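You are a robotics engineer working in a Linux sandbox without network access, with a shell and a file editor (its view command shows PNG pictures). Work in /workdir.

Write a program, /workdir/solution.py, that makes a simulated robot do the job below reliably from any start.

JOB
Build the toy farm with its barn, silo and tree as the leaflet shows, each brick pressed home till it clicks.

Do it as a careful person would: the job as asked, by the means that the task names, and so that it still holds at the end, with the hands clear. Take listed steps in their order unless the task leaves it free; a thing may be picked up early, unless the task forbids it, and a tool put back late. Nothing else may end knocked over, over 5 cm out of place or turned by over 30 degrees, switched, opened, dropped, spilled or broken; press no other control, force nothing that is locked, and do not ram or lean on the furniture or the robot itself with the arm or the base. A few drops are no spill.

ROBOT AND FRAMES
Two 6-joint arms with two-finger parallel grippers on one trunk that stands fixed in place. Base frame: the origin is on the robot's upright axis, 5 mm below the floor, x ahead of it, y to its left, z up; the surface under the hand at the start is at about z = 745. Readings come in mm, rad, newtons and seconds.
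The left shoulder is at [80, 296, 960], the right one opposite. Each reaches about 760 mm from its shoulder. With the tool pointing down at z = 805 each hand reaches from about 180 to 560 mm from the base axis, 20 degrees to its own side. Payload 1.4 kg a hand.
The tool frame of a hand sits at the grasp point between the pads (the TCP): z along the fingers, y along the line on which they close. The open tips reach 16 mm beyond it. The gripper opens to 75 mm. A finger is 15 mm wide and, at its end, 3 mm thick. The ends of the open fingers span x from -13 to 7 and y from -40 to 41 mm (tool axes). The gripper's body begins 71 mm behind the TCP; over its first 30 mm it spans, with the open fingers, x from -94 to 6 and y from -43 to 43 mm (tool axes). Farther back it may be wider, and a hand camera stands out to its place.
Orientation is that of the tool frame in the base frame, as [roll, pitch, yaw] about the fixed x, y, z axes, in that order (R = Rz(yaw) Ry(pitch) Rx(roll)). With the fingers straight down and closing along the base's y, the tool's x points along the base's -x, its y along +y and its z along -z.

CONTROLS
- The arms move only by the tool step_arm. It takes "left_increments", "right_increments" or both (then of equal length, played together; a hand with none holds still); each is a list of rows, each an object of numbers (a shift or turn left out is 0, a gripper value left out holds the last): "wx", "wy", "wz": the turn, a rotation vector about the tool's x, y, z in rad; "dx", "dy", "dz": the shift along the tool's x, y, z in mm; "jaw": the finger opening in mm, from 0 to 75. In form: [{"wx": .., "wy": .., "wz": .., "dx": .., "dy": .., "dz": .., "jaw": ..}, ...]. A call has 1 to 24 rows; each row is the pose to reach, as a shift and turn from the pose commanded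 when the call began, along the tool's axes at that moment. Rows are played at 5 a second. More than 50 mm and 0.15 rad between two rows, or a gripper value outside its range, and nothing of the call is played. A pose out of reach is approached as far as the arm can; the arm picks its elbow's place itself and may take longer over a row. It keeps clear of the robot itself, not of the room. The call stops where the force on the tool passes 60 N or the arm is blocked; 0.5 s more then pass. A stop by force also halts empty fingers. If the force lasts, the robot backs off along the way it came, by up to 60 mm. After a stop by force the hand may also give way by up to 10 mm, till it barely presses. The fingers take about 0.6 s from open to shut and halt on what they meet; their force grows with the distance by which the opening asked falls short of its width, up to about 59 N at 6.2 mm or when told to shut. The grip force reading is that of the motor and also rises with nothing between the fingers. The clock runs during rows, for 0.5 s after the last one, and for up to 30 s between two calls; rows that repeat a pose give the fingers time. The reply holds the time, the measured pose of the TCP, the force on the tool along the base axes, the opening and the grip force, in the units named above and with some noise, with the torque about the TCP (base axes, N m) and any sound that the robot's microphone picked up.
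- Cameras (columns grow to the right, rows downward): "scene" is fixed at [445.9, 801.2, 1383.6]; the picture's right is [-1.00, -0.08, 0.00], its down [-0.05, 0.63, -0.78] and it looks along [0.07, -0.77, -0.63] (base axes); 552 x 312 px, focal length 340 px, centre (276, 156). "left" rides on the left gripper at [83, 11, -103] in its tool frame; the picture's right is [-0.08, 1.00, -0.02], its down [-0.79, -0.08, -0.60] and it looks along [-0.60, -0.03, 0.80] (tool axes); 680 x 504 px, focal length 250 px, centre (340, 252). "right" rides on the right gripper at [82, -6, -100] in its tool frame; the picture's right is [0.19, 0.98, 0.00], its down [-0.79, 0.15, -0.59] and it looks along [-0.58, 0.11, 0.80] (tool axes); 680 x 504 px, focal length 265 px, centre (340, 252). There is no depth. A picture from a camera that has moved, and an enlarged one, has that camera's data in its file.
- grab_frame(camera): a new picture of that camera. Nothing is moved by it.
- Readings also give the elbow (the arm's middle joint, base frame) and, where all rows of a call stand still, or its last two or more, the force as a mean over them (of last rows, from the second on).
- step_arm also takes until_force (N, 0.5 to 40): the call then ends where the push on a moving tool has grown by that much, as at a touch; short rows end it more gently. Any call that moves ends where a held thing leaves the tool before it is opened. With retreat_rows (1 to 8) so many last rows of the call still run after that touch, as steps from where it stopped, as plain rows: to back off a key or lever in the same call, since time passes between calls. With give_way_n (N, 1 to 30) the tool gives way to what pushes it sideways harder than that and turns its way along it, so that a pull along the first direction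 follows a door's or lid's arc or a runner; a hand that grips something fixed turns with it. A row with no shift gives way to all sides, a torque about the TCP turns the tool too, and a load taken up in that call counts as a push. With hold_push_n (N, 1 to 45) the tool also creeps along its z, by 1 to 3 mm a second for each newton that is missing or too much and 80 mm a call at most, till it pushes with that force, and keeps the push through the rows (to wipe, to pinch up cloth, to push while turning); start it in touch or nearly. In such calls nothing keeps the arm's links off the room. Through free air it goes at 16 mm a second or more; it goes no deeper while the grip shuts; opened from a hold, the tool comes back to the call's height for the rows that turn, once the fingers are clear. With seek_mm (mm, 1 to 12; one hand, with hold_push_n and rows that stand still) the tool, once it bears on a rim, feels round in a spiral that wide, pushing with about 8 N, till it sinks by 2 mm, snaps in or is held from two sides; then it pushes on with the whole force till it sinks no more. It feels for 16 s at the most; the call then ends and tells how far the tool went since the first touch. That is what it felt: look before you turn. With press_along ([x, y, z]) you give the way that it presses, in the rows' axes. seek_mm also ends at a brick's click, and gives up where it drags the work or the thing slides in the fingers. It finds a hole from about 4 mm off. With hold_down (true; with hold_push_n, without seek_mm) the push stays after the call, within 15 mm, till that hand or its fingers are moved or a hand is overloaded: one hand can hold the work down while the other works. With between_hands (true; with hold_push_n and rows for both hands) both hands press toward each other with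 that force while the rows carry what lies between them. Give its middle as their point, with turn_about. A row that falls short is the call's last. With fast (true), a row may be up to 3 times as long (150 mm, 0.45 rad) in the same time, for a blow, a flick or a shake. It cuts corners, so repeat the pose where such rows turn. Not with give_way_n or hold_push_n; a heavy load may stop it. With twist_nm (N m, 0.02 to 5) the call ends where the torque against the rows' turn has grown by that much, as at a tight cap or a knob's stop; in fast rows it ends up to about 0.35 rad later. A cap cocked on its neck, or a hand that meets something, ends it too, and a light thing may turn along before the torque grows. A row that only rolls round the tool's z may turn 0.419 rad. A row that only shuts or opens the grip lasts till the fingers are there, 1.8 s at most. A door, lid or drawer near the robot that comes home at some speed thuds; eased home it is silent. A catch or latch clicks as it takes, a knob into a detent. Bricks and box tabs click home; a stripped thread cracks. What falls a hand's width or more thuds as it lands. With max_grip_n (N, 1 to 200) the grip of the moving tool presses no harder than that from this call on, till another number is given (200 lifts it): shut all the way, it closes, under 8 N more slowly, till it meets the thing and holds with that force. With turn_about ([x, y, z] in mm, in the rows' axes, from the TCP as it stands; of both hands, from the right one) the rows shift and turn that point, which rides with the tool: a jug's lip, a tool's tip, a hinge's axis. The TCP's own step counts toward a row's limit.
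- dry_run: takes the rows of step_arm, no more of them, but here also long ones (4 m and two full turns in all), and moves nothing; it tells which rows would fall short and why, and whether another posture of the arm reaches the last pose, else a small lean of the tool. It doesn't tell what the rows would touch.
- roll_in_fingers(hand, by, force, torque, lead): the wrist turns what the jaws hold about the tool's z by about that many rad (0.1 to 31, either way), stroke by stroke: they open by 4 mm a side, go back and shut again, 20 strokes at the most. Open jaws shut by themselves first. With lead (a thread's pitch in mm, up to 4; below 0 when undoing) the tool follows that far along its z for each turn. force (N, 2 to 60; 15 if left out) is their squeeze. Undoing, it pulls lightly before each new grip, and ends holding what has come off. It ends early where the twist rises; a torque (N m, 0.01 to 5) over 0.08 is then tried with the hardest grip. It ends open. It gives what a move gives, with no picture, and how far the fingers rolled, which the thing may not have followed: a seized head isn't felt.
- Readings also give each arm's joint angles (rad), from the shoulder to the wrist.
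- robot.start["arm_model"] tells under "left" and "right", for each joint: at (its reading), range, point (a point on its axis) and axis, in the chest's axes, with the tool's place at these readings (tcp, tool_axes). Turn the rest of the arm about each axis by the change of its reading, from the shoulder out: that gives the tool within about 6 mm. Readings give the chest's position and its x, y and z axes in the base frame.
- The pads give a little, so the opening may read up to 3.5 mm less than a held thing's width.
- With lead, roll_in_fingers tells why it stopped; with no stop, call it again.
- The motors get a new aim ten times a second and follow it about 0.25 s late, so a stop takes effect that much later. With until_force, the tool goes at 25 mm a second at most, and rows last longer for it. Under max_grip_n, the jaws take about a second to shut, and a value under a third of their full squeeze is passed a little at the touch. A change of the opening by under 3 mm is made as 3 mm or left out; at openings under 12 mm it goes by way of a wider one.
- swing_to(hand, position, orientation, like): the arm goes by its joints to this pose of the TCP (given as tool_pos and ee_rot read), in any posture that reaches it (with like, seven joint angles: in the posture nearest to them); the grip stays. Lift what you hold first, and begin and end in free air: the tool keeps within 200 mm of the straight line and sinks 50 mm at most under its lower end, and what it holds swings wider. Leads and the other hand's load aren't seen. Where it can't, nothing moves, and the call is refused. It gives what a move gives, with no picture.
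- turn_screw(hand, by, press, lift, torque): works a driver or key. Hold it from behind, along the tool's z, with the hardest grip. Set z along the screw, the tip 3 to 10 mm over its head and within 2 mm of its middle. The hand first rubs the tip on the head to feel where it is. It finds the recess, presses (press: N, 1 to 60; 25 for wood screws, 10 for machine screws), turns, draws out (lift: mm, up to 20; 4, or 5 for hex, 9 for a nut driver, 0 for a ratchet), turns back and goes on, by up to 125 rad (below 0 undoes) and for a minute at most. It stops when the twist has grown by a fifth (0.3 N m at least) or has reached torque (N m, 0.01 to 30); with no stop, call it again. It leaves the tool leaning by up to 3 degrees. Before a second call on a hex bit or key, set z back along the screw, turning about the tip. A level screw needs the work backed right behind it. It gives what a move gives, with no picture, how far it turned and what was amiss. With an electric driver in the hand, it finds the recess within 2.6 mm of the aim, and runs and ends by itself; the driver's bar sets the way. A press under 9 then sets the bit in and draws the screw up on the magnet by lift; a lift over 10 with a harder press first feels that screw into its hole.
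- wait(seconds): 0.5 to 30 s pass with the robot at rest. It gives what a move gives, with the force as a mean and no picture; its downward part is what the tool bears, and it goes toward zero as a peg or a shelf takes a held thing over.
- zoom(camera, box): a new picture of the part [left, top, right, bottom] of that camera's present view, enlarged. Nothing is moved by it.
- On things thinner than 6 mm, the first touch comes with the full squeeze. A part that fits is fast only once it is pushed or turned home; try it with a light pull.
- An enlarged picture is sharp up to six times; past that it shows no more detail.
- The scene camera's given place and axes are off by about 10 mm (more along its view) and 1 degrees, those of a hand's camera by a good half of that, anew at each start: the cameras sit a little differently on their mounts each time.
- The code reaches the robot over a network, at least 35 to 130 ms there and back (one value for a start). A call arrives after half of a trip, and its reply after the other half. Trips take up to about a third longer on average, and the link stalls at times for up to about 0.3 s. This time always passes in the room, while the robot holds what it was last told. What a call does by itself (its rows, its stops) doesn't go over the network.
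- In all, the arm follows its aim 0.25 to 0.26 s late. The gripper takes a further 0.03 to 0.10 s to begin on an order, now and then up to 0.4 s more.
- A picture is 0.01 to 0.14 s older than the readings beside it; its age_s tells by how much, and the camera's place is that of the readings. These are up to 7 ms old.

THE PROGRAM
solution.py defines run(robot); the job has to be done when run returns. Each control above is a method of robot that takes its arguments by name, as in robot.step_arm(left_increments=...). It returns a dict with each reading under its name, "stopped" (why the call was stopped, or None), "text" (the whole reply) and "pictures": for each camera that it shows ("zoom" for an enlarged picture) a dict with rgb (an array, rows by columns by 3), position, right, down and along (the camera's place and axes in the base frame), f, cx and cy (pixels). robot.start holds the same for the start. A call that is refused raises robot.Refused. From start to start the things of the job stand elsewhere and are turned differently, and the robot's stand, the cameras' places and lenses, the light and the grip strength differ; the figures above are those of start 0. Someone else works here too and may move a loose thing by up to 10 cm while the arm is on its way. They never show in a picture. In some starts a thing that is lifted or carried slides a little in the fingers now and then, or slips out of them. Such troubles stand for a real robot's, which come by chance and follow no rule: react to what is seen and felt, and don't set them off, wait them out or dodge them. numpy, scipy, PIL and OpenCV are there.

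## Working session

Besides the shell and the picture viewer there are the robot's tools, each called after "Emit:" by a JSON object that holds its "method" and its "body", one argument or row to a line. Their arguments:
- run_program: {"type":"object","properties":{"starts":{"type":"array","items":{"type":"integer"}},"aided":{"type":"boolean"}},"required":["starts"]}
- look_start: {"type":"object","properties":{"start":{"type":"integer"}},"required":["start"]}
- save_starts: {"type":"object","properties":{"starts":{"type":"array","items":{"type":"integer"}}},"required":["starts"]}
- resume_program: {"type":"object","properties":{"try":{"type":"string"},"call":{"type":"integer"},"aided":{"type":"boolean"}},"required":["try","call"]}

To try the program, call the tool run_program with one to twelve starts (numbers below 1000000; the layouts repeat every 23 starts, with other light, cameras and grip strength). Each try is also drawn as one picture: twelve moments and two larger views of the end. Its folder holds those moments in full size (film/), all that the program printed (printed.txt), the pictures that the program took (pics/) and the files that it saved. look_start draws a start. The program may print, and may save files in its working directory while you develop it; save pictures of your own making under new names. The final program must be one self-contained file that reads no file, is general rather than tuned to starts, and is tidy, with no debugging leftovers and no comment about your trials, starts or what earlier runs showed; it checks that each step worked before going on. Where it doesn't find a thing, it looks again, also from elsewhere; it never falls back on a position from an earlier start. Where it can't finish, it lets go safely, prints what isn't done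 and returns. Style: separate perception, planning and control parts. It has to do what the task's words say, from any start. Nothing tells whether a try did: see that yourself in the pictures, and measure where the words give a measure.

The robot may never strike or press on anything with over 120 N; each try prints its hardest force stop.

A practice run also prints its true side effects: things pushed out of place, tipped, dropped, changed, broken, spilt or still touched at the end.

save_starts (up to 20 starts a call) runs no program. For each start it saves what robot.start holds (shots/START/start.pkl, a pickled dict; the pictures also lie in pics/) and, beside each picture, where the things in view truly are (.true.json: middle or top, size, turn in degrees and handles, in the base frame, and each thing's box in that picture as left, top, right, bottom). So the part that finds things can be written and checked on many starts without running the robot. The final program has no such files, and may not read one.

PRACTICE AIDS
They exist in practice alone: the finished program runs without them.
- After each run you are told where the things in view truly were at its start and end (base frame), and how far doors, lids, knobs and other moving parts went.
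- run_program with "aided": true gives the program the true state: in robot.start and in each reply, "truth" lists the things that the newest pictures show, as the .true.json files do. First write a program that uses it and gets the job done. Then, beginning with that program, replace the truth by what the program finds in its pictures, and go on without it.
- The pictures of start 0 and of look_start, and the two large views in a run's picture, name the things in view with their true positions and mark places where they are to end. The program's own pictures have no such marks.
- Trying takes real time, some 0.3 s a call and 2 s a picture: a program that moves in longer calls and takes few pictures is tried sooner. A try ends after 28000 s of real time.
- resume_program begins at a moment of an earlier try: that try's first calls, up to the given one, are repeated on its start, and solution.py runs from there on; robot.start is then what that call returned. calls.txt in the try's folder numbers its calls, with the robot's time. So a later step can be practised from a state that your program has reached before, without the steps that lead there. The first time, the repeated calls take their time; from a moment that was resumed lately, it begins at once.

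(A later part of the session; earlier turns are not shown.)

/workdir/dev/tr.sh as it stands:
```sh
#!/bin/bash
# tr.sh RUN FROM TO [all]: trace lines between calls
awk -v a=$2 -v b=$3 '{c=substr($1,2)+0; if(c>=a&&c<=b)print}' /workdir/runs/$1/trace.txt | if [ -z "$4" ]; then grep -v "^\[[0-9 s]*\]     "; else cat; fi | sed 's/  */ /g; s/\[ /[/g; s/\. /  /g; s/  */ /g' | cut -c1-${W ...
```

```bash
cd /workdir && cat src/40_calibration.py src/45_scene.py
```

```text
# ======================================================================================
# Perception: where the hands truly are
# ======================================================================================

# What an arm's readings miss, a row each: the pose of its foot, the zeros of its joints,
# their backlash, their sag, and the pose of the hand. First as expected, then its spread.
USUAL_ERRORS = np.array([[0] * 6, [0] * 6, [2.6, 0.7, 0, 0.4, 1.2, 0.8], [0, 5, 5, 10, 9, 0], [0] * 6]) / 1000
ERROR_SPREAD = np.array([[8, 8, 4, 0.014, 0.014, 0], [0.01, 0.012, 0.015, 0.05, 0.05, 0.05], [0.0006] * 6,
                         [0, 0.005, 0.008, 0.006, 0.006, 0], [1, 1, 1.5, 0.007, 0.007, 0.01]])
SIGHTING_NOISE = np.array([0.6] * 3 + [0.003] * 3)
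HEIGHT_NOISE = np.array([np.inf, np.inf, 1.5, np.inf, np.inf, np.inf])


class Calibration:
    """Turns an arm's joint readings into the true grip frame, and back."""

    def __init__(self, linkage):
        self.linkage, self.errors = linkage, USUAL_ERRORS.copy()

    def _foot(self, twist):
        return pose(None, self.linkage.foot) @ twist_pose(twist) @ pose(None, -self.linkage.foot)

    def grip(self, angles, slack=0.0, errors=None):
        """`slack` tells for each joint, from -1 to 1, which way it last turned."""
        foot, zeros, backlash, sag, hand = self.errors if errors is None else errors
        true = angles + zeros - backlash * slack + sag * self.linkage.loads(angles + zeros)
        return self._foot(foot) @ self.linkage.forward(true) @ twist_pose(hand)

    def angles(self, grips, present=None, slack=None):
        """Readings for grip frames, and the reach to spare. From present angles, backlash is taken up too."""
        foot, zeros, backlash, sag, hand = self.errors
        true, spare = self.linkage.backward(inverse(self._foot(foot)) @ grips @ inverse(twist_pose(hand)))
        angles = true - sag * self.linkage.loads(true) - zeros
        if present is not None:
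            wanted = ((angles - present + backlash * slack) / 0.001).clip(-1, 1) ** 3
            angles = angles + backlash * (slack * (1 - np.abs(wanted)) + wanted)
        return angles, spare


class Surveyor:
    """A Kalman filter that learns the arms' errors from sightings of the base plate, which lies level."""

    def __init__(self, calibrations, table):
        self.calibrations = calibrations
        self.plate = np.array([0.0, 0.0, table, -np.pi / 2])
        self.start_afresh()

    def start_afresh(self):
        for calibration in self.calibrations:
            calibration.errors = USUAL_ERRORS.copy()
        self.covariance = np.diag(np.r_[0, 0, 15, 0, np.tile(ERROR_SPREAD.ravel(), len(self.calibrations))] ** 2)
        self.plate_at_rest = self.surprised = False

    @property
    def base(self):
        return flat_pose(*self.plate)

    @property
    def table(self):
        return self.plate[2]

    def plate_may_have_moved(self):
        self.plate_at_rest = False

    def add(self, calibration, angles, slack, seen):
        """Takes in the plate's pose as seen from the grip frame. Tells whether it could be believed."""
        believed = self.plate_at_rest and self._update(calibration, angles, slack, seen)
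        if not believed:
            self.surprised |= self.plate_at_rest
            kept = self.plate.copy(), self.covariance.copy()
            place, loose = calibration.grip(angles, slack) @ seen, [0, 1, 3]
            self.plate[loose] = *place[:2, 3], yaw_of(place)
            self.covariance[loose], self.covariance[:, loose] = 0, 0
            self.covariance[loose, loose] = 1e4, 1e4, 1
            believed = self._update(calibration, angles, slack, seen)
            if not believed:
                self.plate, self.covariance = kept
        self.plate_at_rest |= believed
        return believed

    def add_height(self, calibration, angles, slack, seen):
        """Takes in the pose, as seen from the grip frame, of something that lies on the table."""
        self._update(calibration, angles, slack, seen, HEIGHT_NOISE)

    def _update(self, calibration, angles, slack, seen, noise=SIGHTING_NOISE):
        size = ERROR_SPREAD.size
        own = 4 + self.calibrations.index(calibration) * size + np.arange(size)

        def misfit(state):
            place = calibration.grip(angles, slack, state[own].reshape(-1, 6)) @ seen
            return pose_gap(flat_pose(*state[:4]), place) / noise

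        state = before = np.concatenate([self.plate] + [each.errors.ravel() for each in self.calibrations])
        for _ in range(2):
            missed, slopes = misfit(state), np.zeros((6, len(state)))
            for index in np.r_[:4, own]:
                slopes[:, index] = (misfit(state + 1e-6 * (np.arange(len(state)) == index)) - missed) / 1e-6
            surprise = slopes @ (state - before) - missed
            firmness = np.linalg.inv(slopes @ self.covariance @ slopes.T + np.eye(6))
            gain = self.covariance @ slopes.T @ firmness
            state = before + gain @ surprise
        if noise is SIGHTING_NOISE: SHOW('  sighting', surprise @ firmness @ surprise, TW(surprise * noise))  #DBG
        if surprise @ firmness @ surprise > 30:
            return False
        self.covariance = self.covariance - gain @ slopes @ self.covariance
        self.covariance = (self.covariance + self.covariance.T) / 2
        self.plate = state[:4]
        for each, errors in zip(self.calibrations, state[4:].reshape(-1, *ERROR_SPREAD.shape)):
            each.errors = errors
        return True


# ======================================================================================
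# Perception: what lies where
# ======================================================================================

USUAL_TABLE = 745.0


@dataclass(eq=False)
class Piece:
    """A loose piece, where it was last seen, and how light it looked against the table each time."""
    kind: str
    place: np.ndarray
    lightness: list
    confirmed: bool = False

    @property
    def shape(self):
        return SHAPES[self.kind]

    @property
    def middle(self):
        return apply(self.place, UP * self.shape.height / 2)


def look_alike(kind, other):
    return kind == other or {kind, other} == {"white round", "grey round"}


def name_piece(view, shape, place):
    """The piece that a form and its colour make, or None if the set has no such piece."""
    top, sides, table = (colour + 5 for colour in colours_of(view, shape, place))
    red, green, blue = np.log(top * sides) / 2
    lightness = np.log(top.sum() * sides.sum() ** 2) / 3 - np.log(table.sum())
    warmth, table_warmth = red - blue, np.log(table[0] / table[2])
    if shape is ROUND:
        brown = lightness + 0.1 * table_warmth - warmth < -0.68
        kind = "blue round" if warmth < -0.2 else "brown round" if brown else "white round"
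    elif shape is SQUARE:
        kind = "green brick" if green > red else "yellow brick" if green - blue > red - green else None
    else:
        kind, right = {WALL: ("red brick", red - green > 0.25), BEAM: ("green beam", green > red),
                       SLOPE: ("grey slope", -0.2 < red - green < 0.4), LOFT: ("white plate", warmth < 0.6),
                       TILE: ("white tile", top.min() > table.min() * 1.2 and warmth < 0.6)}[shape]
        kind = kind if right else None
    DBG('colour', kind=kind, place=place, top=top, sides=sides, table=table, form=(shape.columns, shape.rows, shape.form))  #DBG
    return Piece(kind, place, [lightness]) if kind else None


class Scene:
    """The base plate with what is built on it, the loose pieces, and the spots where pieces went missing."""

    def __init__(self, calibrations):
        self.surveyor = Surveyor(calibrations, USUAL_TABLE)
        self.pieces, self.lost_at, self.unclicked = [], [], None
        self.base, self.ground = None, np.empty((0, 2))
        self.set_built([])

    @property
    def table(self):
        return self.surveyor.table

    @property
    def to_build(self):
        return [step for step in DESIGN if step not in self.built]

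    def set_built(self, steps):
        parts = [(step.shape, step.seat) for step in steps]
        self.built, self.farm = steps, Model([(BASE, pose())] + parts)
        self.buildings = Model(parts) if parts else None

    def unbuild_last(self, offset):
        """Counts the last piece as a loose one again; it lies at an offset from its seat, or is lost."""
        piece, seat, self.unclicked = self.unclicked, self.base @ self.built[-1].seat, None
        self.set_built(self.built[:-1])
        piece.place = seat if offset is None else seat @ offset
        self.pieces.append(piece)
        if offset is None:
            self.forget(piece)

    def fit_built(self, view, step):
        """How a piece of the farm really sits, in a view in which the plate has been found."""
        others = Model([(BASE, pose())] + [(other.shape, other.seat) for other in self.built if other is not step])

        def shown(points):
            return ~others.hides(*(apply(inverse(self.base), part) for part in (points, view.eye)))

        return refit(view, MODELS[step.shape], self.base @ step.seat, [0.3, 0.3, 3, DEG, DEG, DEG], 6, shown=shown)

    def stock(self, kind):
        """The known pieces that look like a kind, and how many more they are than the design still needs."""
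        pieces = [piece for piece in self.pieces if look_alike(piece.kind, kind)]
        return pieces, len(pieces) - sum(look_alike(step.kind, kind) for step in self.to_build)

    def missing(self):
        return [kind for kind in SHAPES if self.stock(kind)[1] < 0]

    def candidates(self, kind):
        """The pieces of a kind. White and grey differ little, so the darkest pale round counts as the grey one."""
        pieces = sorted(self.stock(kind)[0], key=lambda piece: np.mean(piece.lightness))
        return {"grey round": pieces[:1], "white round": pieces[1:]}.get(kind, pieces)

    def sight_base(self, arm, view, learn=True, guess=None):
        """Looks for the base plate in a view, first where it was. Tells whether it was found."""
        fit = None
        if self.base is not None:
            guess = self.surveyor.base if guess is None else guess
            fit = refit(view, self.farm, guess, FREE, 5, (0,), (0,))
            if fit.score < 0.8:
                wider = refit(view, self.farm, guess, FREE, 9, np.arange(-6, 7, 1.5) * DEG, (0, -5, 5))
                fit = max(fit, wider, key=lambda option: option.score)
            fit = on_right_studs(view, self.farm, fit)
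        if fit is None or fit.studs < 0.45 or fit.outline < 0.45 or fit.share < 0.12:
            SHOW('  base refit weak', fit and (fit.outline, fit.studs, fit.share))  #DBG
            fit = find_base(view, self.farm, self.surveyor.base)
        if fit is None:
            return False
        DBG('base', place=fit.place, outline=fit.outline, studs=fit.studs, share=fit.share, built=len(self.built))  #DBG
        seen = inverse(arm.grip) @ fit.place
        if learn and not self.surveyor.add(arm.calibration, arm.angles, arm.slack, seen):
            return False
        view.camera = arm.grip @ arm.mount
        self.base = arm.grip @ seen
        return True

    def sight_load(self, arm, view):
        """Finds how the piece sits in the fingers, then leaves it and the hand out of the view."""
        def hidden(points):
            return self.farm.hides(*(apply(inverse(self.base), part) for part in (points, view.eye)), slack=-0.7)

        load, shape = arm.load, arm.load.piece.shape
        fit = find_held(view, shape, arm.grip, arm.opening, load.in_hand, hidden)
        DBG('fit', kind=load.piece.kind, place=fit.place, expected=arm.carried, stage='hand')  #DBG
        SHOW('  in hand', fit.outline, fit.studs, TW(inverse(arm.grip) @ fit.place @ inverse(load.in_hand)))  #DBG
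        if fit.score > 0.35:
            load.in_hand = inverse(arm.grip) @ fit.place
        view.cover(apply(arm.carried, shape.outline))
        view.cover_hand(arm.grip, arm.opening)
        return fit.score > 0.35

    def sight_piece(self, arm, view, piece):
        """Finds a known piece in a close view, and learns from its height. Tells whether it is there."""
        fit = refit(view, MODELS[piece.shape], piece.place, NEAR_TABLE, 6)
        DBG('fit', kind=piece.kind, place=fit.place, expected=piece.place, stage='low')  #DBG
        SHOW('  close look', fit.outline, fit.studs, TW(pose_gap(piece.place, fit.place)), 'z', fit.place[2, 3] - self.table)  #DBG
        if fit.score < 0.4:
            self.forget(piece)
            return False
        seen = inverse(arm.grip) @ fit.place
        self.surveyor.add_height(arm.calibration, arm.angles, arm.slack, seen)
        piece.place = arm.grip @ seen
        return True

    def sight_pieces(self, view):
        """Brings the list of loose pieces up to date with a view."""
        for shape, seat in self.farm.parts:
            view.cover(apply(self.base @ seat, shape.outline), 0)
        unseen = list(self.pieces)
        for shape, fit in find_shapes(view, self.table):
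            found = name_piece(view, shape, fit.place)
            near = [piece for piece in unseen if norm(piece.middle[:2] - fit.place[:2, 3]) < 20]
            same = [piece for piece in near if found and look_alike(piece.kind, found.kind)]
            unseen = [piece for piece in unseen if piece not in near]
            if not found or not in_full_view(view, shape, fit.place):
                continue
            if same:
                same[0].place = fit.place
                same[0].lightness += found.lightness
            else:
                SHOW('  new', found.kind, found.middle, yaw_of(found.place) / DEG, fit.outline, fit.studs, [p.kind for p in near])  #DBG
                self.pieces = [piece for piece in self.pieces if piece not in near] + [found]
        for piece in unseen:
            if in_full_view(view, piece.shape, piece.place):
                fit = refit(view, MODELS[piece.shape], piece.place, ON_TABLE, 8)
                if convincing(piece.shape, fit):
                    piece.place = fit.place
                else:
                    SHOW('  gone', piece.kind, piece.middle, fit.outline, fit.studs)  #DBG
                    self.forget(piece)

    def forget(self, piece):
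        self.pieces.remove(piece)
        self.lost_at.append(piece.middle)

    def mark_ground(self):
        """Remembers that the table reaches at least as far as the things that lie on it."""
        feet = [apply(piece.place, piece.shape.corners) for piece in self.pieces] + [apply(self.base, BASE.corners)]
        points = np.vstack([self.ground] + [foot[:, :2] for foot in feet])
        self.ground = points[ConvexHull(points).vertices]

    def clearance(self, points, margins, ignore=()):
        """By how much the points keep more than their margins from the farm and the loose pieces, up to 20 mm."""
        least = 20.0
        things = [(MODELS[piece.shape], piece.place, 2.0) for piece in self.pieces if piece not in ignore]
        farm = self.buildings if BASE in ignore else self.farm
        if self.base is not None and farm:
            things.append((farm, self.base, 0.0))
        for model, place, doubt in things:
            local = apply(inverse(place), points)
            near = np.maximum(model.low - local, local - model.high).max(1) - margins - doubt < least
            if near.any():
                least = min(least, (model.distance(local[near]) - margins[near]).min() - doubt)
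        return least
```

```bash
cd /workdir && cat src/50_control.py src/25_robot.py
```

```text
# ======================================================================================
# Control
# ======================================================================================

JOINT_STIFFNESS = np.array([80e3, 80e3, 80e3, 10e3, 10e3, 10e3])
# The links bend too, which the readings do not show.
LINK_STIFFNESS = np.array([1000e3, 1000e3, 770e3, 260e3, 100e3, 100e3])
LONGEST_LEAD = 0.255
JOINT_FRICTION = np.array([4.5, 17, 6.5, 6.5, 6, 7]) / 1000
FINE_JOINTS = [1, 3, 4, 5]
SHOULDER = np.eye(6)[1]
WRIST_LEVERS = np.array([0, 0, 0, 260, 195])
READING_NOISE = np.array([0.15] * 3 + [1.5e-3] * 3 + [0.7e-3] * 6)
TO_TOOL = pose(None, -UP * TIP_REACH)
ROW_SHIFT, ROW_TURN, CALL_ROWS = 48.0, 0.145, 24
FULLY_OPEN = 75.0


class Setback(Exception):
    """A step did not work, but may be tried again."""


class BaseMoved(Setback):
    def __init__(self):
        super().__init__("the base plate is not where it was")


class Defeat(Exception):
    """The job cannot be finished."""


@dataclass
class Load:
    """A piece between the fingers, the grasp that took it, its pose in the grip frame, and the step it is for."""
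    piece: Piece
    grasp: "Grasp"
    in_hand: np.ndarray
    step: Step = None
    tries: int = 0
    on_studs: bool = False


class Arm:
    """One arm with its hand and camera.

    The joints are springs with friction, so each is sent past its goal by the friction that
    the readings have shown, and by the bend that a wanted force needs.
    """

    def __init__(self, robot, side):
        self.robot, self.side = robot, side
        self.linkage = Linkage(robot.start, side)
        self.calibration = Calibration(self.linkage)
        self.friction = JOINT_FRICTION.copy()
        self.droop, self.slack, self.flex = np.zeros((3, 6))
        self.angles, self.load, self.clicked = None, None, False
        self._read(robot.start)
        self.lens = robot.start["pictures"][side]
        camera = pose(np.stack([self.lens[axis] for axis in ("right", "down", "along")], 1), self.lens["position"])
        self.mount = twist_pose(pose_twist(inverse(self.linkage.forward(self.angles)) @ camera))
        self.relax()

    @property
    def grip(self):
        return self.calibration.grip(self.angles - self.flex, self.slack)

    @property
    def carried(self):
        """The pose of the piece in the hand."""
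        return self.grip @ self.load.in_hand

    def _call(self, control, **arguments):
        try:
            reply = getattr(self.robot, control)(**arguments)
        except self.robot.Refused as refusal:
            raise Setback(f"the {self.side} arm was refused: {refusal}") from refusal
        self.clicked |= "click" in reply["text"].lower()
        return reply

    def _read(self, reply):
        def reading(name):
            return np.array(reply[f"{self.side}_{name}"], float)

        coarse = reading("joint angles")[JOINTS]
        grip = pose(Rotation.from_euler("xyz", reading("ee_rot")).as_matrix(), reading("tool_pos")) @ inverse(TO_TOOL)
        levers = np.vstack([self.linkage.levers(coarse), np.eye(6)]) / READING_NOISE[:, None]
        missed = np.r_[pose_gap(self.linkage.forward(coarse), grip), np.zeros(6)] / READING_NOISE
        angles = coarse + np.linalg.lstsq(levers, missed, rcond=None)[0]
        if self.angles is not None:
            self.slack = (self.slack + (angles - self.angles) / 0.002).clip(-1, 1)
        self.angles, self.opening, self.force = angles, float(reading("opening")), reading("ft_force")

    def relax(self):
        """Makes the pose in which the arm stands its commanded pose."""
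        self.aim, self.flex = self.angles - self.flex + self.droop, np.zeros(6)
        tool = self.linkage.forward(self.aim) @ TO_TOOL
        self._read(self._call("swing_to", hand=self.side, position=tool[:3, 3].tolist(),
                              orientation=Rotation.from_matrix(tool[:3, :3]).as_euler("xyz").tolist()))

    def _in_rows(self, start, end):
        """The way between two sets of angles, in steps that each fit into a row."""
        for count in itertools.count(2):
            path = np.linspace(start, end, count)
            tools = self.linkage.forward(path) @ TO_TOOL
            gaps = np.array([pose_gap(*pair) for pair in zip(tools, tools[1:])])
            if norm(gaps[:, :3]).max() < ROW_SHIFT and norm(gaps[:, 3:]).max() < ROW_TURN:
                return list(path[1:])

    def _play(self, aims, jaw=None):
        """Sends the joints through a list of commanded angles."""
        path = [self.aim]
        for aim in self.linkage.within_limits(aims):
            path += self._in_rows(path[-1], aim)
        for first in range(0, len(path) - 1, CALL_ROWS):
            part = np.array(path[first:first + CALL_ROWS + 1])
            origin, *tools = self.linkage.forward(part) @ TO_TOOL
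            rows = [dict(zip(("dx", "dy", "dz", "wx", "wy", "wz"), pose_twist(inverse(origin) @ tool).tolist()))
                    for tool in tools]
            if jaw is not None:
                rows[0]["jaw"] = float(jaw)
            reply = self._call("step_arm", **{f"{self.side}_increments": rows})
            self._read(reply)
            self.aim = part[-1]
            if reply["stopped"] or "out of reach" in reply["text"]:
                self.relax()
                raise Setback(f"the {self.side} arm did not get there: {reply['stopped'] or 'out of reach'}")

    def follow(self, path, jaw=None, decided=False):
        """Moves through joint angles in free air, and learns from how the joints come to rest."""
        steps = np.diff(np.vstack([self.angles, path]), axis=0)
        senses = np.sign(steps) if decided else (steps / 0.002).clip(-1, 1)
        before = self.angles
        self._play(path + self.droop + self.friction * senses, jaw)
        sense = senses[-1]
        telling = (np.abs(sense) == 1) & ((self.angles - before) * sense > 0.002)
        surprise = telling * (self.aim - self.angles - self.droop - self.friction * sense).clip(-0.008, 0.008)
        self.droop = self.droop + 0.25 * surprise
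        self.friction = (self.friction + 0.12 * surprise * sense).clip(0.5 * JOINT_FRICTION, 2 * JOINT_FRICTION)

    def line_to(self, grip, stride=15.0):
        """Joint angles along the straight way to a grip frame, slowing toward its end."""
        start = self.grip
        gap = pose_gap(start, grip)
        count = int(max(norm(gap[:3]) / stride, norm(gap[3:]) / 0.1)) + 1
        shares = 1 - np.linspace(1, 0, count + 1)[1:] ** 1.4
        grips = [pose(rotation(gap[3:] * share) @ start[:3, :3], start[:3, 3] + gap[:3] * share) for share in shares]
        return self.calibration.angles(np.array(grips), self.angles, self.slack)[0]

    def move(self, grip, jaw=None):
        self.follow(self.line_to(grip), jaw)

    def settle(self, grip, level, upright, tries=6):
        """Moves until the readings are within so many mm of a grip frame, sideways and in height."""
        for _ in range(tries):
            gap = pose_gap(self.grip, grip)
            SHOW('    settle', TW(gap), self.friction * 1000, self.droop * 1000)  #DBG
            if norm(gap[:2]) < level and abs(gap[2]) < upright and norm(gap[3:]) < level * DEG:
                break
            self.move(grip)

    def _effects(self, point):
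        """For each joint, how a point of the hand shifts and how the hand's heading turns, per rad."""
        levers = self.linkage.levers(self.angles + self.calibration.errors[1])
        return np.c_[levers[:3].T + np.cross(levers[3:].T, self.grip[:3, :3] @ point), levers[5]]

    def _to_land(self, grip, point):
        """The turns of the shoulder and the wrist that bring a point of the hand, and its heading, to a grip frame."""
        wanted = np.r_[apply(grip, point) - apply(self.grip, point), pose_gap(self.grip, grip)[5]]
        turns = np.zeros(6)
        turns[FINE_JOINTS] = np.linalg.solve(self._effects(point)[FINE_JOINTS].T, wanted)
        return turns

    def slant(self, point):
        """How a point of the hand moves for each mm that the shoulder lowers it."""
        shift = SHOULDER @ self._effects(point)[:, :3]
        return shift / -shift[2]

    def line_up(self, grip, point, radius, within, tries=12):
        """Trims the wrist till the shoulder alone can land a load of some radius. Tells whether it already could.

        A joint that is left alone is held by its friction, so this is finer than any move of the whole arm.
        """
        urge = np.zeros(6)
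        for count in range(tries):
            turns, before = self._to_land(grip, point), self.angles
            amiss = np.abs(turns) * np.r_[WRIST_LEVERS, radius] > within + 0.02 * count
            SHOW('    line up', np.round(turns * np.r_[0, 400, WRIST_LEVERS[2:], radius], 2).tolist(), self.angles * 1000 % 100, self.friction * 1000, self.droop * 1000)  #DBG
            if not amiss.any():
                break
            self.follow([before + (turns + urge * np.sign(turns)) * amiss], decided=True)
            urge = (urge + 0.0015) * amiss * (np.abs(self.angles - before) < 0.0006)
        return count == 0

    def land(self, grip, point, force):
        """Lowers the hand onto what lies at a grip frame, and leans on it lightly. The wrist stays still if it can."""
        wrist = self._to_land(grip, point)
        wrist = wrist * (np.abs(wrist) * np.r_[WRIST_LEVERS, 0] > 0.6)
        turns = np.array([wrist + self._to_land(raised(grip, -depth), point) * SHOULDER for depth in (2.5, 4, 4, 4, 4)])
        torques = np.outer((0, 0, 0.4, 1, 1), self._torques(self.angles, apply(self.grip, point), force))
        self._lean(self.angles + turns, np.sign(turns), torques)

    def hop(self, height):
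        """Lifts the hand a little by the shoulder alone."""
        self.follow([self.angles + self._to_land(raised(self.grip, height), np.zeros(3)) * SHOULDER])

    def _torques(self, angles, point, force):
        """The joints' torques that press down at a point with a force, or with as much as they can."""
        arm = point - self.calibration.grip(angles)[:3, 3]
        levers = self.linkage.levers(angles + self.calibration.errors[1])
        torques = levers.T @ np.r_[-UP, np.cross(arm, -UP)]
        return torques * min(force, LONGEST_LEAD / np.abs(torques / JOINT_STIFFNESS).max())

    def _lean(self, path, senses, torques):
        flexes = torques / LINK_STIFFNESS
        self.flex = flexes[-1]
        self._play(path + self.droop + self.friction * senses + flexes + torques / JOINT_STIFFNESS)

    def push(self, grips, forces, point):
        """Goes through grip frames and presses down with a force in each, at a point of the grip frame."""
        path = self.calibration.angles(np.array(grips), self.angles - self.flex, self.slack)[0]
        torques = np.array([self._torques(angles, apply(grip, point), force)
                            for angles, grip, force in zip(path, grips, forces)])
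        steps = np.diff(np.vstack([self.angles, path + torques / LINK_STIFFNESS]), axis=0)
        self._lean(path, (steps / 0.002).clip(-1, 1), torques)

    def ease(self, jaw=None, rows=2):
        """Takes all push off the joints, and sets the fingers."""
        rest = self.angles - self.flex + self.droop - 0.5 * self.friction * (self.flex / 0.002).clip(-1, 1)
        self.flex = np.zeros(6)
        self._play(np.linspace(self.aim, rest, rows + 1)[1:], jaw)

    def set_fingers(self, jaw):
        self._play([self.aim], jaw)

    def frame_around(self, points, border=14):
        """The part of the camera's picture that holds the points."""
        local = apply(inverse(self.grip @ self.mount), points)
        size = np.array(self.lens["rgb"].shape[1::-1])
        pixels = local[:, :2] / local[:, 2:].clip(20) * self.lens["f"] + [self.lens["cx"], self.lens["cy"]]
        low, high = (pixels.min(0) - border).clip(0, size), (pixels.max(0) + border).clip(0, size)
        half = size / 2 * np.clip(((high - low) / size).max(), 0.27, 0.8)
        middle = ((low + high) / 2).clip(half, size - half)
        return np.r_[middle - half, middle + half]

    def take_picture(self, box):
        picture = self._call("zoom", camera=self.side, box=[float(edge) for edge in box])["pictures"]["zoom"]
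        DBG('pic', side=self.side, pic=picture, q=self.angles, slack=self.slack, camera=self.grip @ self.mount, grip=self.grip, opening=self.opening)  #DBG
        return View(picture, self.grip @ self.mount)

    def look(self, points=None, box=None):
        """A view of some points, or of a part of the camera's picture, with the hand and its load left out."""
        view = self.take_picture(self.frame_around(points) if box is None else box)
        view.cover_hand(self.grip, self.opening)
        if self.load:
            view.cover(apply(self.carried, self.load.piece.shape.outline), 4)
        return view

    def find_mount(self):
        """Works out from the sight of the open fingers where the camera really sits on the hand."""
        self.ease(FULLY_OPEN, 1)
        view = self.take_picture(self.frame_around(apply(self.grip, [[0, -75, -8], [0, 75, -8]])))
        view.camera = inverse(TO_TOOL) @ self.mount
        fit = find_fingers(view, self.opening)
        if fit.outline > 0.55:
            self.mount = inverse(fit.place) @ view.camera
        DBG('mount', side=self.side, fit=fit.outline, place=fit.place, mount=self.mount)  #DBG
        return fit.outline > 0.55


# ======================================================================================
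# The robot's hands and arms
# ======================================================================================

# The grip frame has the tool's axes and lies midway between the ends of the fingers.
TIP_REACH = 16.0
FINGER_FRONT = 5.5
FINGER_SPLAY = 0.024
# Along a finger: the distance from its end, its width along -x, and its thickness.
FINGER_PROFILE = np.array([[0, 11.1, 2.8], [15, 26.1, 5.2], [25, 33.1, 6.6], [35, 43, 13], [50, 58, 23], [65, 95, 36]])


def finger_sections(opening, side):
    """The four corners of each cross-section of one finger, in the grip frame."""
    return np.array([[[FINGER_FRONT - a * width, side * (opening / 2 + FINGER_SPLAY * back + b * thickness), -back]
                      for a, b in ((0, 0), (0, 1), (1, 1), (1, 0))]
                     for back, width, thickness in FINGER_PROFILE])


def hand_points(opening, mount):
    """Points all over the fingers, the gripper's body and the camera, in the grip frame."""
    shares = np.linspace(0, 1, 4, endpoint=False)[:, None, None, None]
    points = [list(itertools.product(np.linspace(-94, 8, 6), np.linspace(-45, 45, 5), (-85, -130, -190)))]
    for side in (-1, 1):
        sections = finger_sections(opening, side)
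        sections = np.hstack([sections] + [a * sections[:, :2] + (1 - a) * sections[:, :1:-1] for a in (1 / 3, 2 / 3)])
        points.append((sections[:-1] + shares * np.diff(sections, axis=0)).reshape(-1, 3))
    points.append(apply(mount, list(itertools.product((-18, 0, 18), (-18, 0, 18), (0, -16, -32)))))
    return np.vstack(points)


def hand_pose(point, heading, tilt=0.0):
    """The grip frame at a point, its camera looking along the heading and its fingers tilted that way."""
    return pose(rotation(UP * heading) @ rotation([0, -tilt, 0]) @ np.diag([-1, 1, -1]), point)


JOINTS = [0, 1, 3, 4, 5, 6]
UPRIGHT = np.array([0, 0, 1, 1, 1, 0]) * np.pi / 2


class Linkage:
    """An arm's geometry: a turning foot, three links in one plane, and a wrist that leans and rolls."""

    def __init__(self, start, side):
        model = start["arm_model"][side]
        angles, self.limits, points, axes = (np.array(model[key])[JOINTS] for key in ("at", "range", "point", "axis"))
        frame = pose(np.array(start["chest axes"]).T, start["chest position"])
        for joint, change in enumerate(UPRIGHT - angles):
            turn = rotation(unit(axes[joint]) * change)
            frame = frame @ pose(turn, points[joint] - turn @ points[joint])
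            points[joint], axes[joint] = apply(frame, points[joint]), frame[:3, :3] @ axes[joint]
        self.senses = np.sign(axes.sum(1))
        self.foot = points[0]
        wrist = points[4] = [points[5, 0], self.foot[1], points[4, 2]]
        # Within the arm's plane a place is a complex number: outward, and upward.
        in_plane = (points[1:5] - self.foot) @ [1, 0, 1j]
        self.shoulder, self.links = in_plane[0], np.diff(in_plane)
        grip = frame @ pose(np.array(model["tool_axes"]).T, model["tcp"]) @ pose(None, UP * TIP_REACH)
        self.hand = twist_pose(pose_twist(shifted(grip, -np.array(wrist))))

    def forward(self, angles):
        """The grip frame for joint angles, or for each row of them."""
        change = np.reshape(angles - UPRIGHT, (-1, 6)) * self.senses
        pitch = np.cumsum(change[:, 1:4], 1)
        wrist = (self.shoulder + np.exp(-1j * pitch) @ self.links)[:, None]
        turn = Rotation.from_rotvec(UP * change[:, :1]) * Rotation.from_euler("YXZ", np.c_[pitch[:, 2], change[:, 4:]])
        frames = pose(turn.as_matrix(), self.foot + direction(change[:, 0]) * wrist.real + UP * wrist.imag)
        return (frames @ self.hand).reshape(np.shape(angles)[:-1] + (4, 4))

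    def backward(self, grips):
        """Joint angles for grip frames, and about how many mm each has to spare; below 0 it is out of reach."""
        frames = np.reshape(grips, (-1, 4, 4)) @ inverse(self.hand)
        away = frames[:, :3, 3] - self.foot
        bearing = np.arctan2(away[:, 1], away[:, 0])
        turn = Rotation.from_rotvec(-UP * bearing[:, None]).as_matrix() @ frames[:, :3, :3]
        pitch = np.arctan2(turn[:, 0, 2], turn[:, 2, 2])
        lean, roll = -np.arcsin(turn[:, 1, 2].clip(-1, 1)), np.arctan2(turn[:, 1, 0], turn[:, 1, 1])
        span = norm(away[:, :2]) + 1j * away[:, 2] - self.shoulder - self.links[2] * np.exp(-1j * pitch)
        upper, fore = np.abs(self.links[:2])
        stretch = upper + fore - abs(span)
        span *= np.minimum(1, (upper + fore - 3) / abs(span))
        rise = np.arccos(((upper ** 2 + abs(span) ** 2 - fore ** 2) / (2 * upper * abs(span))).clip(-1, 1))
        elbow = upper * np.exp(1j * (np.angle(span) + rise))
        first, second = np.angle(self.links[0] / elbow), np.angle(self.links[1] / (span - elbow))
        angles = UPRIGHT + self.senses * np.c_[bearing, first, second - first, pitch - second, lean, roll]
        free = np.minimum(angles - self.limits[:, 0], self.limits[:, 1] - angles).min(1)
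        angles, spare = self.within_limits(angles), np.minimum(stretch, 120 * free)
        return angles.reshape(np.shape(grips)[:-2] + (6,)), spare.reshape(np.shape(grips)[:-2])

    def within_limits(self, angles):
        return np.clip(angles, self.limits[:, 0] + 0.01, self.limits[:, 1] - 0.01)

    def loads(self, angles):
        """How hard the arm's own weight turns each joint, about 1 at full stretch."""
        change = (angles - UPRIGHT) * self.senses
        moments = (np.exp(-1j * np.cumsum(change[..., 1:4], -1)) * self.links).real * [2.2, 1.5, 1.8]
        loads = np.zeros(np.shape(angles))
        loads[..., 1:4] = moments @ np.tril(np.ones((3, 3))) / [500, 400, 100]
        loads[..., 4] = -np.sin(change[..., 4])
        return loads * self.senses

    def levers(self, angles):
        """How the grip frame moves for each joint: one column of shift and turn per rad, in base axes."""
        here, moved = self.forward(angles), self.forward(angles + 1e-5 * np.eye(6))
        turns = Rotation.from_matrix(moved[:, :3, :3] @ here[:3, :3].T).as_rotvec()
        return np.c_[moved[:, :3, 3] - here[:3, 3], turns].T / 1e-5
```

```bash
cd /workdir && ls runs | tail -8; dev/tr.sh 019_start63 0 135 all | cut -c1-200 | head -120
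```

```text
018_start47
018_start49
018_start66
018_start67
019_start47
019_start49
019_start51
019_start63
[12 18s] base refit weak None
[12 18s] sighting 1.27 [-0.1 -0.1 13.2 -0.9 -3.1 -0 ]
[14 22s] sighting 1.81 [-2.6 3.5 0.4 0.8 -0.8 0.4]
[16 25s] sighting 0.6 [0 0.8 0.2 0.1 -0.1 -0.1]
[18 28s] sighting 0.55 [-0.3 0.3 -0.8 0 0.1 0 ]
[20 31s] sighting 1.89 [0.2 0.4 1 0.1 -0.1 0 ]
[23 40s] base stepped [-32 -16 0 0 0 0.]
[23 40s] sighting 6.06 [29.9 -24.1 12.8 -1.6 -5.6 -4.1]
[25 44s] sighting 31.37 [5.1 4 -3.7 0.5 0.3 0.3]
[25 44s] sighting 6.57 [-0.1 -0.1 -3.7 0.5 0.3 0 ]
[27 48s] base stepped [-0 16 0 0 0 0.]
[27 48s] sighting 37.99 [-11 -2.6 2.4 0 -0.3 -0.7]
[27 48s] sighting 1.78 [-0 0 2.3 -0 -0.3 -0 ]
[29 52s] base stepped [0 -16 -0 0 0 0.]
[29 52s] sighting 53.85 [12.1 0.9 -1.9 0.1 0.5 0.4]
[29 52s] sighting 5.5 [0 0 -1.8 0.1 0.5 0 ]
[31 55s] sighting 2.65 [0.4 1.4 -0.7 0 0.2 0.1]
[34 65s] base stepped [0 16 0 0 0 0.]
[34 65s] sighting 63.57 [-11.4 1.1 -0.1 0 0 -0.1]
[34 65s] sighting 0.06 [-0 -0 -0.1 0 0 0 ]
[34 65s] CALIBRATE AGAIN
[36 67s] base stepped [-16 -16 -0 0 0 0.]
[36 67s] sighting 0.83 [-0.1 -0.1 3.7 -0.1 -2.7 -0 ]
[38 71s] sighting 1.98 [0.9 0.6 3 0.4 -1.5 0.4]
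[40 74s] sighting 0.41 [0.3 -0.3 -0 -0 -0 -0.1]
[42 77s] sighting 0.48 [-0.1 0.2 -0.1 -0.1 0.1 0.1]
[44 80s] sighting 2.99 [0.6 0.7 1 0.1 -0.1 0 ]
[47 89s] base stepped [-32 -16 0 0 0 0.]
[47 89s] sighting 6.16 [30 -24.8 13.5 -1.6 -5.7 -4.1]
[49 93s] base stepped [-0 -16 0 0 0 0.]
[49 93s] sighting 44.63 [6.5 5.1 -3.9 0.3 0.3 0.6]
[49 93s] sighting 6.67 [-0.1 -0.1 -3.9 0.3 0.2 0 ]
[51 97s] base stepped [-0 16 0 0 0 0.]
[51 97s] sighting 45.21 [-12 -3.5 1.4 0.1 -0.2 -0.9]
[51 97s] sighting 0.83 [0 0 1.3 0 -0.2 -0 ]
[53 101s] base stepped [0 -16 0 0 0 0.]
[53 101s] sighting 44.35 [10.6 -0.6 -2.3 0 0.5 0.3]
[53 101s] sighting 6.26 [0 0 -2.2 0.1 0.4 0 ]
[55 104s] sighting 13.69 [2.1 3.7 -1 -0 0.3 0.4]
[58 114s] base stepped [-0 16 0 0 0 0.]
[58 114s] sighting 66.53 [-11 0.2 -0.7 0 0.1 -0.3]
[58 114s] sighting 1.05 [-0 -0 -0.7 0 0.1 -0 ]
[58 114s] CALIBRATE AGAIN
[60 117s] base stepped [-16 -16 0 0 0 0.]
[60 117s] sighting 0.83 [-0.1 -0.1 3.9 -0.2 -2.7 -0 ]
[62 120s] sighting 1.8 [1 0.4 3.1 0.4 -1.5 0.4]
[64 124s] sighting 0.52 [-0.1 0.3 0.4 0 -0 -0.1]
[66 127s] sighting 0.35 [0.5 0 0.5 -0 0.1 0 ]
[68 130s] sighting 3.56 [0.1 0.6 1.2 0.1 -0 -0.1]
[71 138s] base stepped [-32 -16 0 0 0 0.]
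[71 138s] sighting 6.23 [29.7 -24.9 13 -1.6 -5.7 -4.2]
[73 142s] base stepped [-0 -16 0 0 0 0.]
[73 142s] sighting 43.25 [6.5 5.3 -3.8 0.4 0.3 0.5]
[73 142s] sighting 6.28 [-0.1 -0.1 -3.8 0.4 0.3 0 ]
[75 146s] base stepped [0 16 0 0 0 0.]
[75 146s] sighting 47.53 [-12.1 -3.6 2.3 0.1 -0.2 -0.8]
[75 146s] sighting 1.84 [-0 0 2.2 0 -0.2 -0 ]
[77 150s] base stepped [0 -16 0 0 0 0.]
[77 150s] sighting 46.88 [11 0.1 -1.7 0.1 0.4 0.2]
[77 150s] sighting 4.38 [0 0 -1.7 0.1 0.4 0 ]
[79 154s] sighting 11.19 [2 3.1 -0.8 0 0.2 0.4]
[82 163s] base stepped [-0 16 0 0 0 0.]
[82 163s] sighting 72.95 [-11.4 -0 -0.8 -0.1 0.1 -0.1]
[82 163s] sighting 1.24 [-0 -0 -0.8 -0.1 0.1 -0 ]
[82 163s] CALIBRATE AGAIN
[84 168s] new red brick [415.4 -256.3 746 ] 2.23 0.86 0.66 []
[88 172s] new red brick [468.8 -355.9 745.9] -38.34 0.89 1.01 []
[88 172s] new red brick [456.9 -151.8 745.6] 60.46 0.9 0.9 []
[88 172s] new grey slope [491 -246.3 746.8] -12.06 0.76 1.0 []
[90 172s] new white round [474.3 -75.4 746.5] -2.9 0.83 1.01 []
[90 172s] new green brick [385 -56.9 745.9] -15.53 0.9 0.91 []
[90 172s] new grey slope [444.4 -7.4 746.8] 50.87 0.82 0.76 []
[92 175s] new red brick [644.9 -58 745.6] 69.82 0.85 0.81 []
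[92 175s] new red brick [662.1 -285.7 745.5] 120.57 0.82 0.81 []
[92 175s] new brown round [646.9 -150.4 744.8] -16.27 0.82 0.58 []
[92 175s] new grey slope [674.5 3.1 746.1] -16.37 0.72 0.66 []
[97 182s] new green beam [412.5 183.1 748.5] -10.4 0.9 0.63 []
[97 182s] new blue round [434.9 382.7 746.4] -4.91 0.88 0.6 []
[99 182s] new white tile [406.6 489.6 738.7] 140.56 0.79 0.79 []
[101 186s] new white plate [425.4 315.7 739.8] -17.81 0.95 1.09 []
[101 186s] new white round [518.4 372 746.4] 39.82 0.87 1.02 []
[103 186s] new blue round [628.9 524.3 744.6] -22.76 0.82 0.55 []
[105 189s] new yellow brick [627.3 227.3 746.2] -29.98 0.83 1.02 []
[105 189s] new white round [624.3 391.7 746.1] -4.52 0.79 0.95 []
[107 189s] new grey slope [716.1 446.1 746.1] -9.25 0.79 0.74 []
[107 189s] base shift [-108 48 0] worst 0.2 unmoved [50.]
[107 189s] ferry cost 2.87
[107 189s] PICK green beam left [408.2 185.9 745.6] tilt 16.0 width 31.5
[109 196s] close look 0.96 0.74 [-1 -2 0.4 0 -0 -0.1] z 0.56
[109 196s] approach True [-0.8 -2.1 0.6] -0.14
[109 196s] settle [4.5 -3.5 -17.3 -0.3 -0.8 0.1] [6.8 16 9.8 6.8 7.8 7.8] [0.8 0.6 0.1 -0.3 3.7 1.3]
[110 198s] settle [3.6 1.4 2 -0.2 -0.8 0.1] [6.8 15.2 10 7.8 7.8 7.3] [0.8 -1 0.5 -2.3 3.7 0.4]
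[112 199s] close look 0.95 0.75 [-0 0.9 -0.5 0 0 0.2] z -0.1
[112 199s] settle [1.1 -0.3 -1.5 -0.1 -0.3 0.1] [6.5 15.2 9.8 8.1 7.8 7.3] [1.4 -1 0.1 -3 3.7 0.4]
[113 200s] settle [0 -0.2 -0.4 -0.1 0 0.1] [6.5 15.4 9.8 8.3 7.8 7.6] [1.4 -0.7 0.1 -3.3 3.7 1 ]
[114 201s] gripped 30.7 [0.1 -0 0 0 0.1 -0.1]
[115 202s] PUT green beam [563.6 299.6 735.9]
[117 205s] in hand 0.92 0.75 [0 -0 -0 -0 -0 -0.]
[118 206s] put z -2.16
[121 210s] base shift [-108 48 0] worst 0.2 unmoved [50.]
[121 210s] SHIFT BASE left [-108 48 0] [-0 -8 8.6 -114 114 24.2]
[123 213s] sighting 49.34 [3.8 -1.8 4.4 -0.1 -0.4 -0.1]
[123 213s] sighting 40.13 [-0 -0 4.4 -0.1 -0.4 0 ]
[123 213s] SETBACK the base plate is not where it was
[127 219s] sighting 7.4 [3.2 -0.6 0.8 0.1 0 -0.1]
[127 219s] base shift [-96 60 0] worst 0.23 unmoved [50.]
[127 219s] SHIFT BASE left [-96 60 0] [-0 -8 8.6 -114 114 24.2]
[129 224s] sighting 38.41 [1.4 -0.1 4.6 -0.1 -0.4 0.1]
[129 224s] sighting 36.72 [-0 0 4.7 -0.1 -0.4 0 ]
[129 224s] SETBACK the base plate is not where it was
[133 229s] sighting 2.34 [1 0.2 0.2 0.1 0.1 -0 ]
[133 229s] base shift [-96 60 0] worst 0.23 unmoved [50.]
[133 229s] SHIFT BASE left [-96 60 0] [-0 -8 8.6 -114 114 24.2]
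[135 234s] sighting 37.59 [1.4 -0.3 4.5 -0.2 -0.4 0.2]
[135 234s] sighting 35.98 [-0 0 4.6 -0.2 -0.4 0 ]
[135 234s] SETBACK the base plate is not where it was
```

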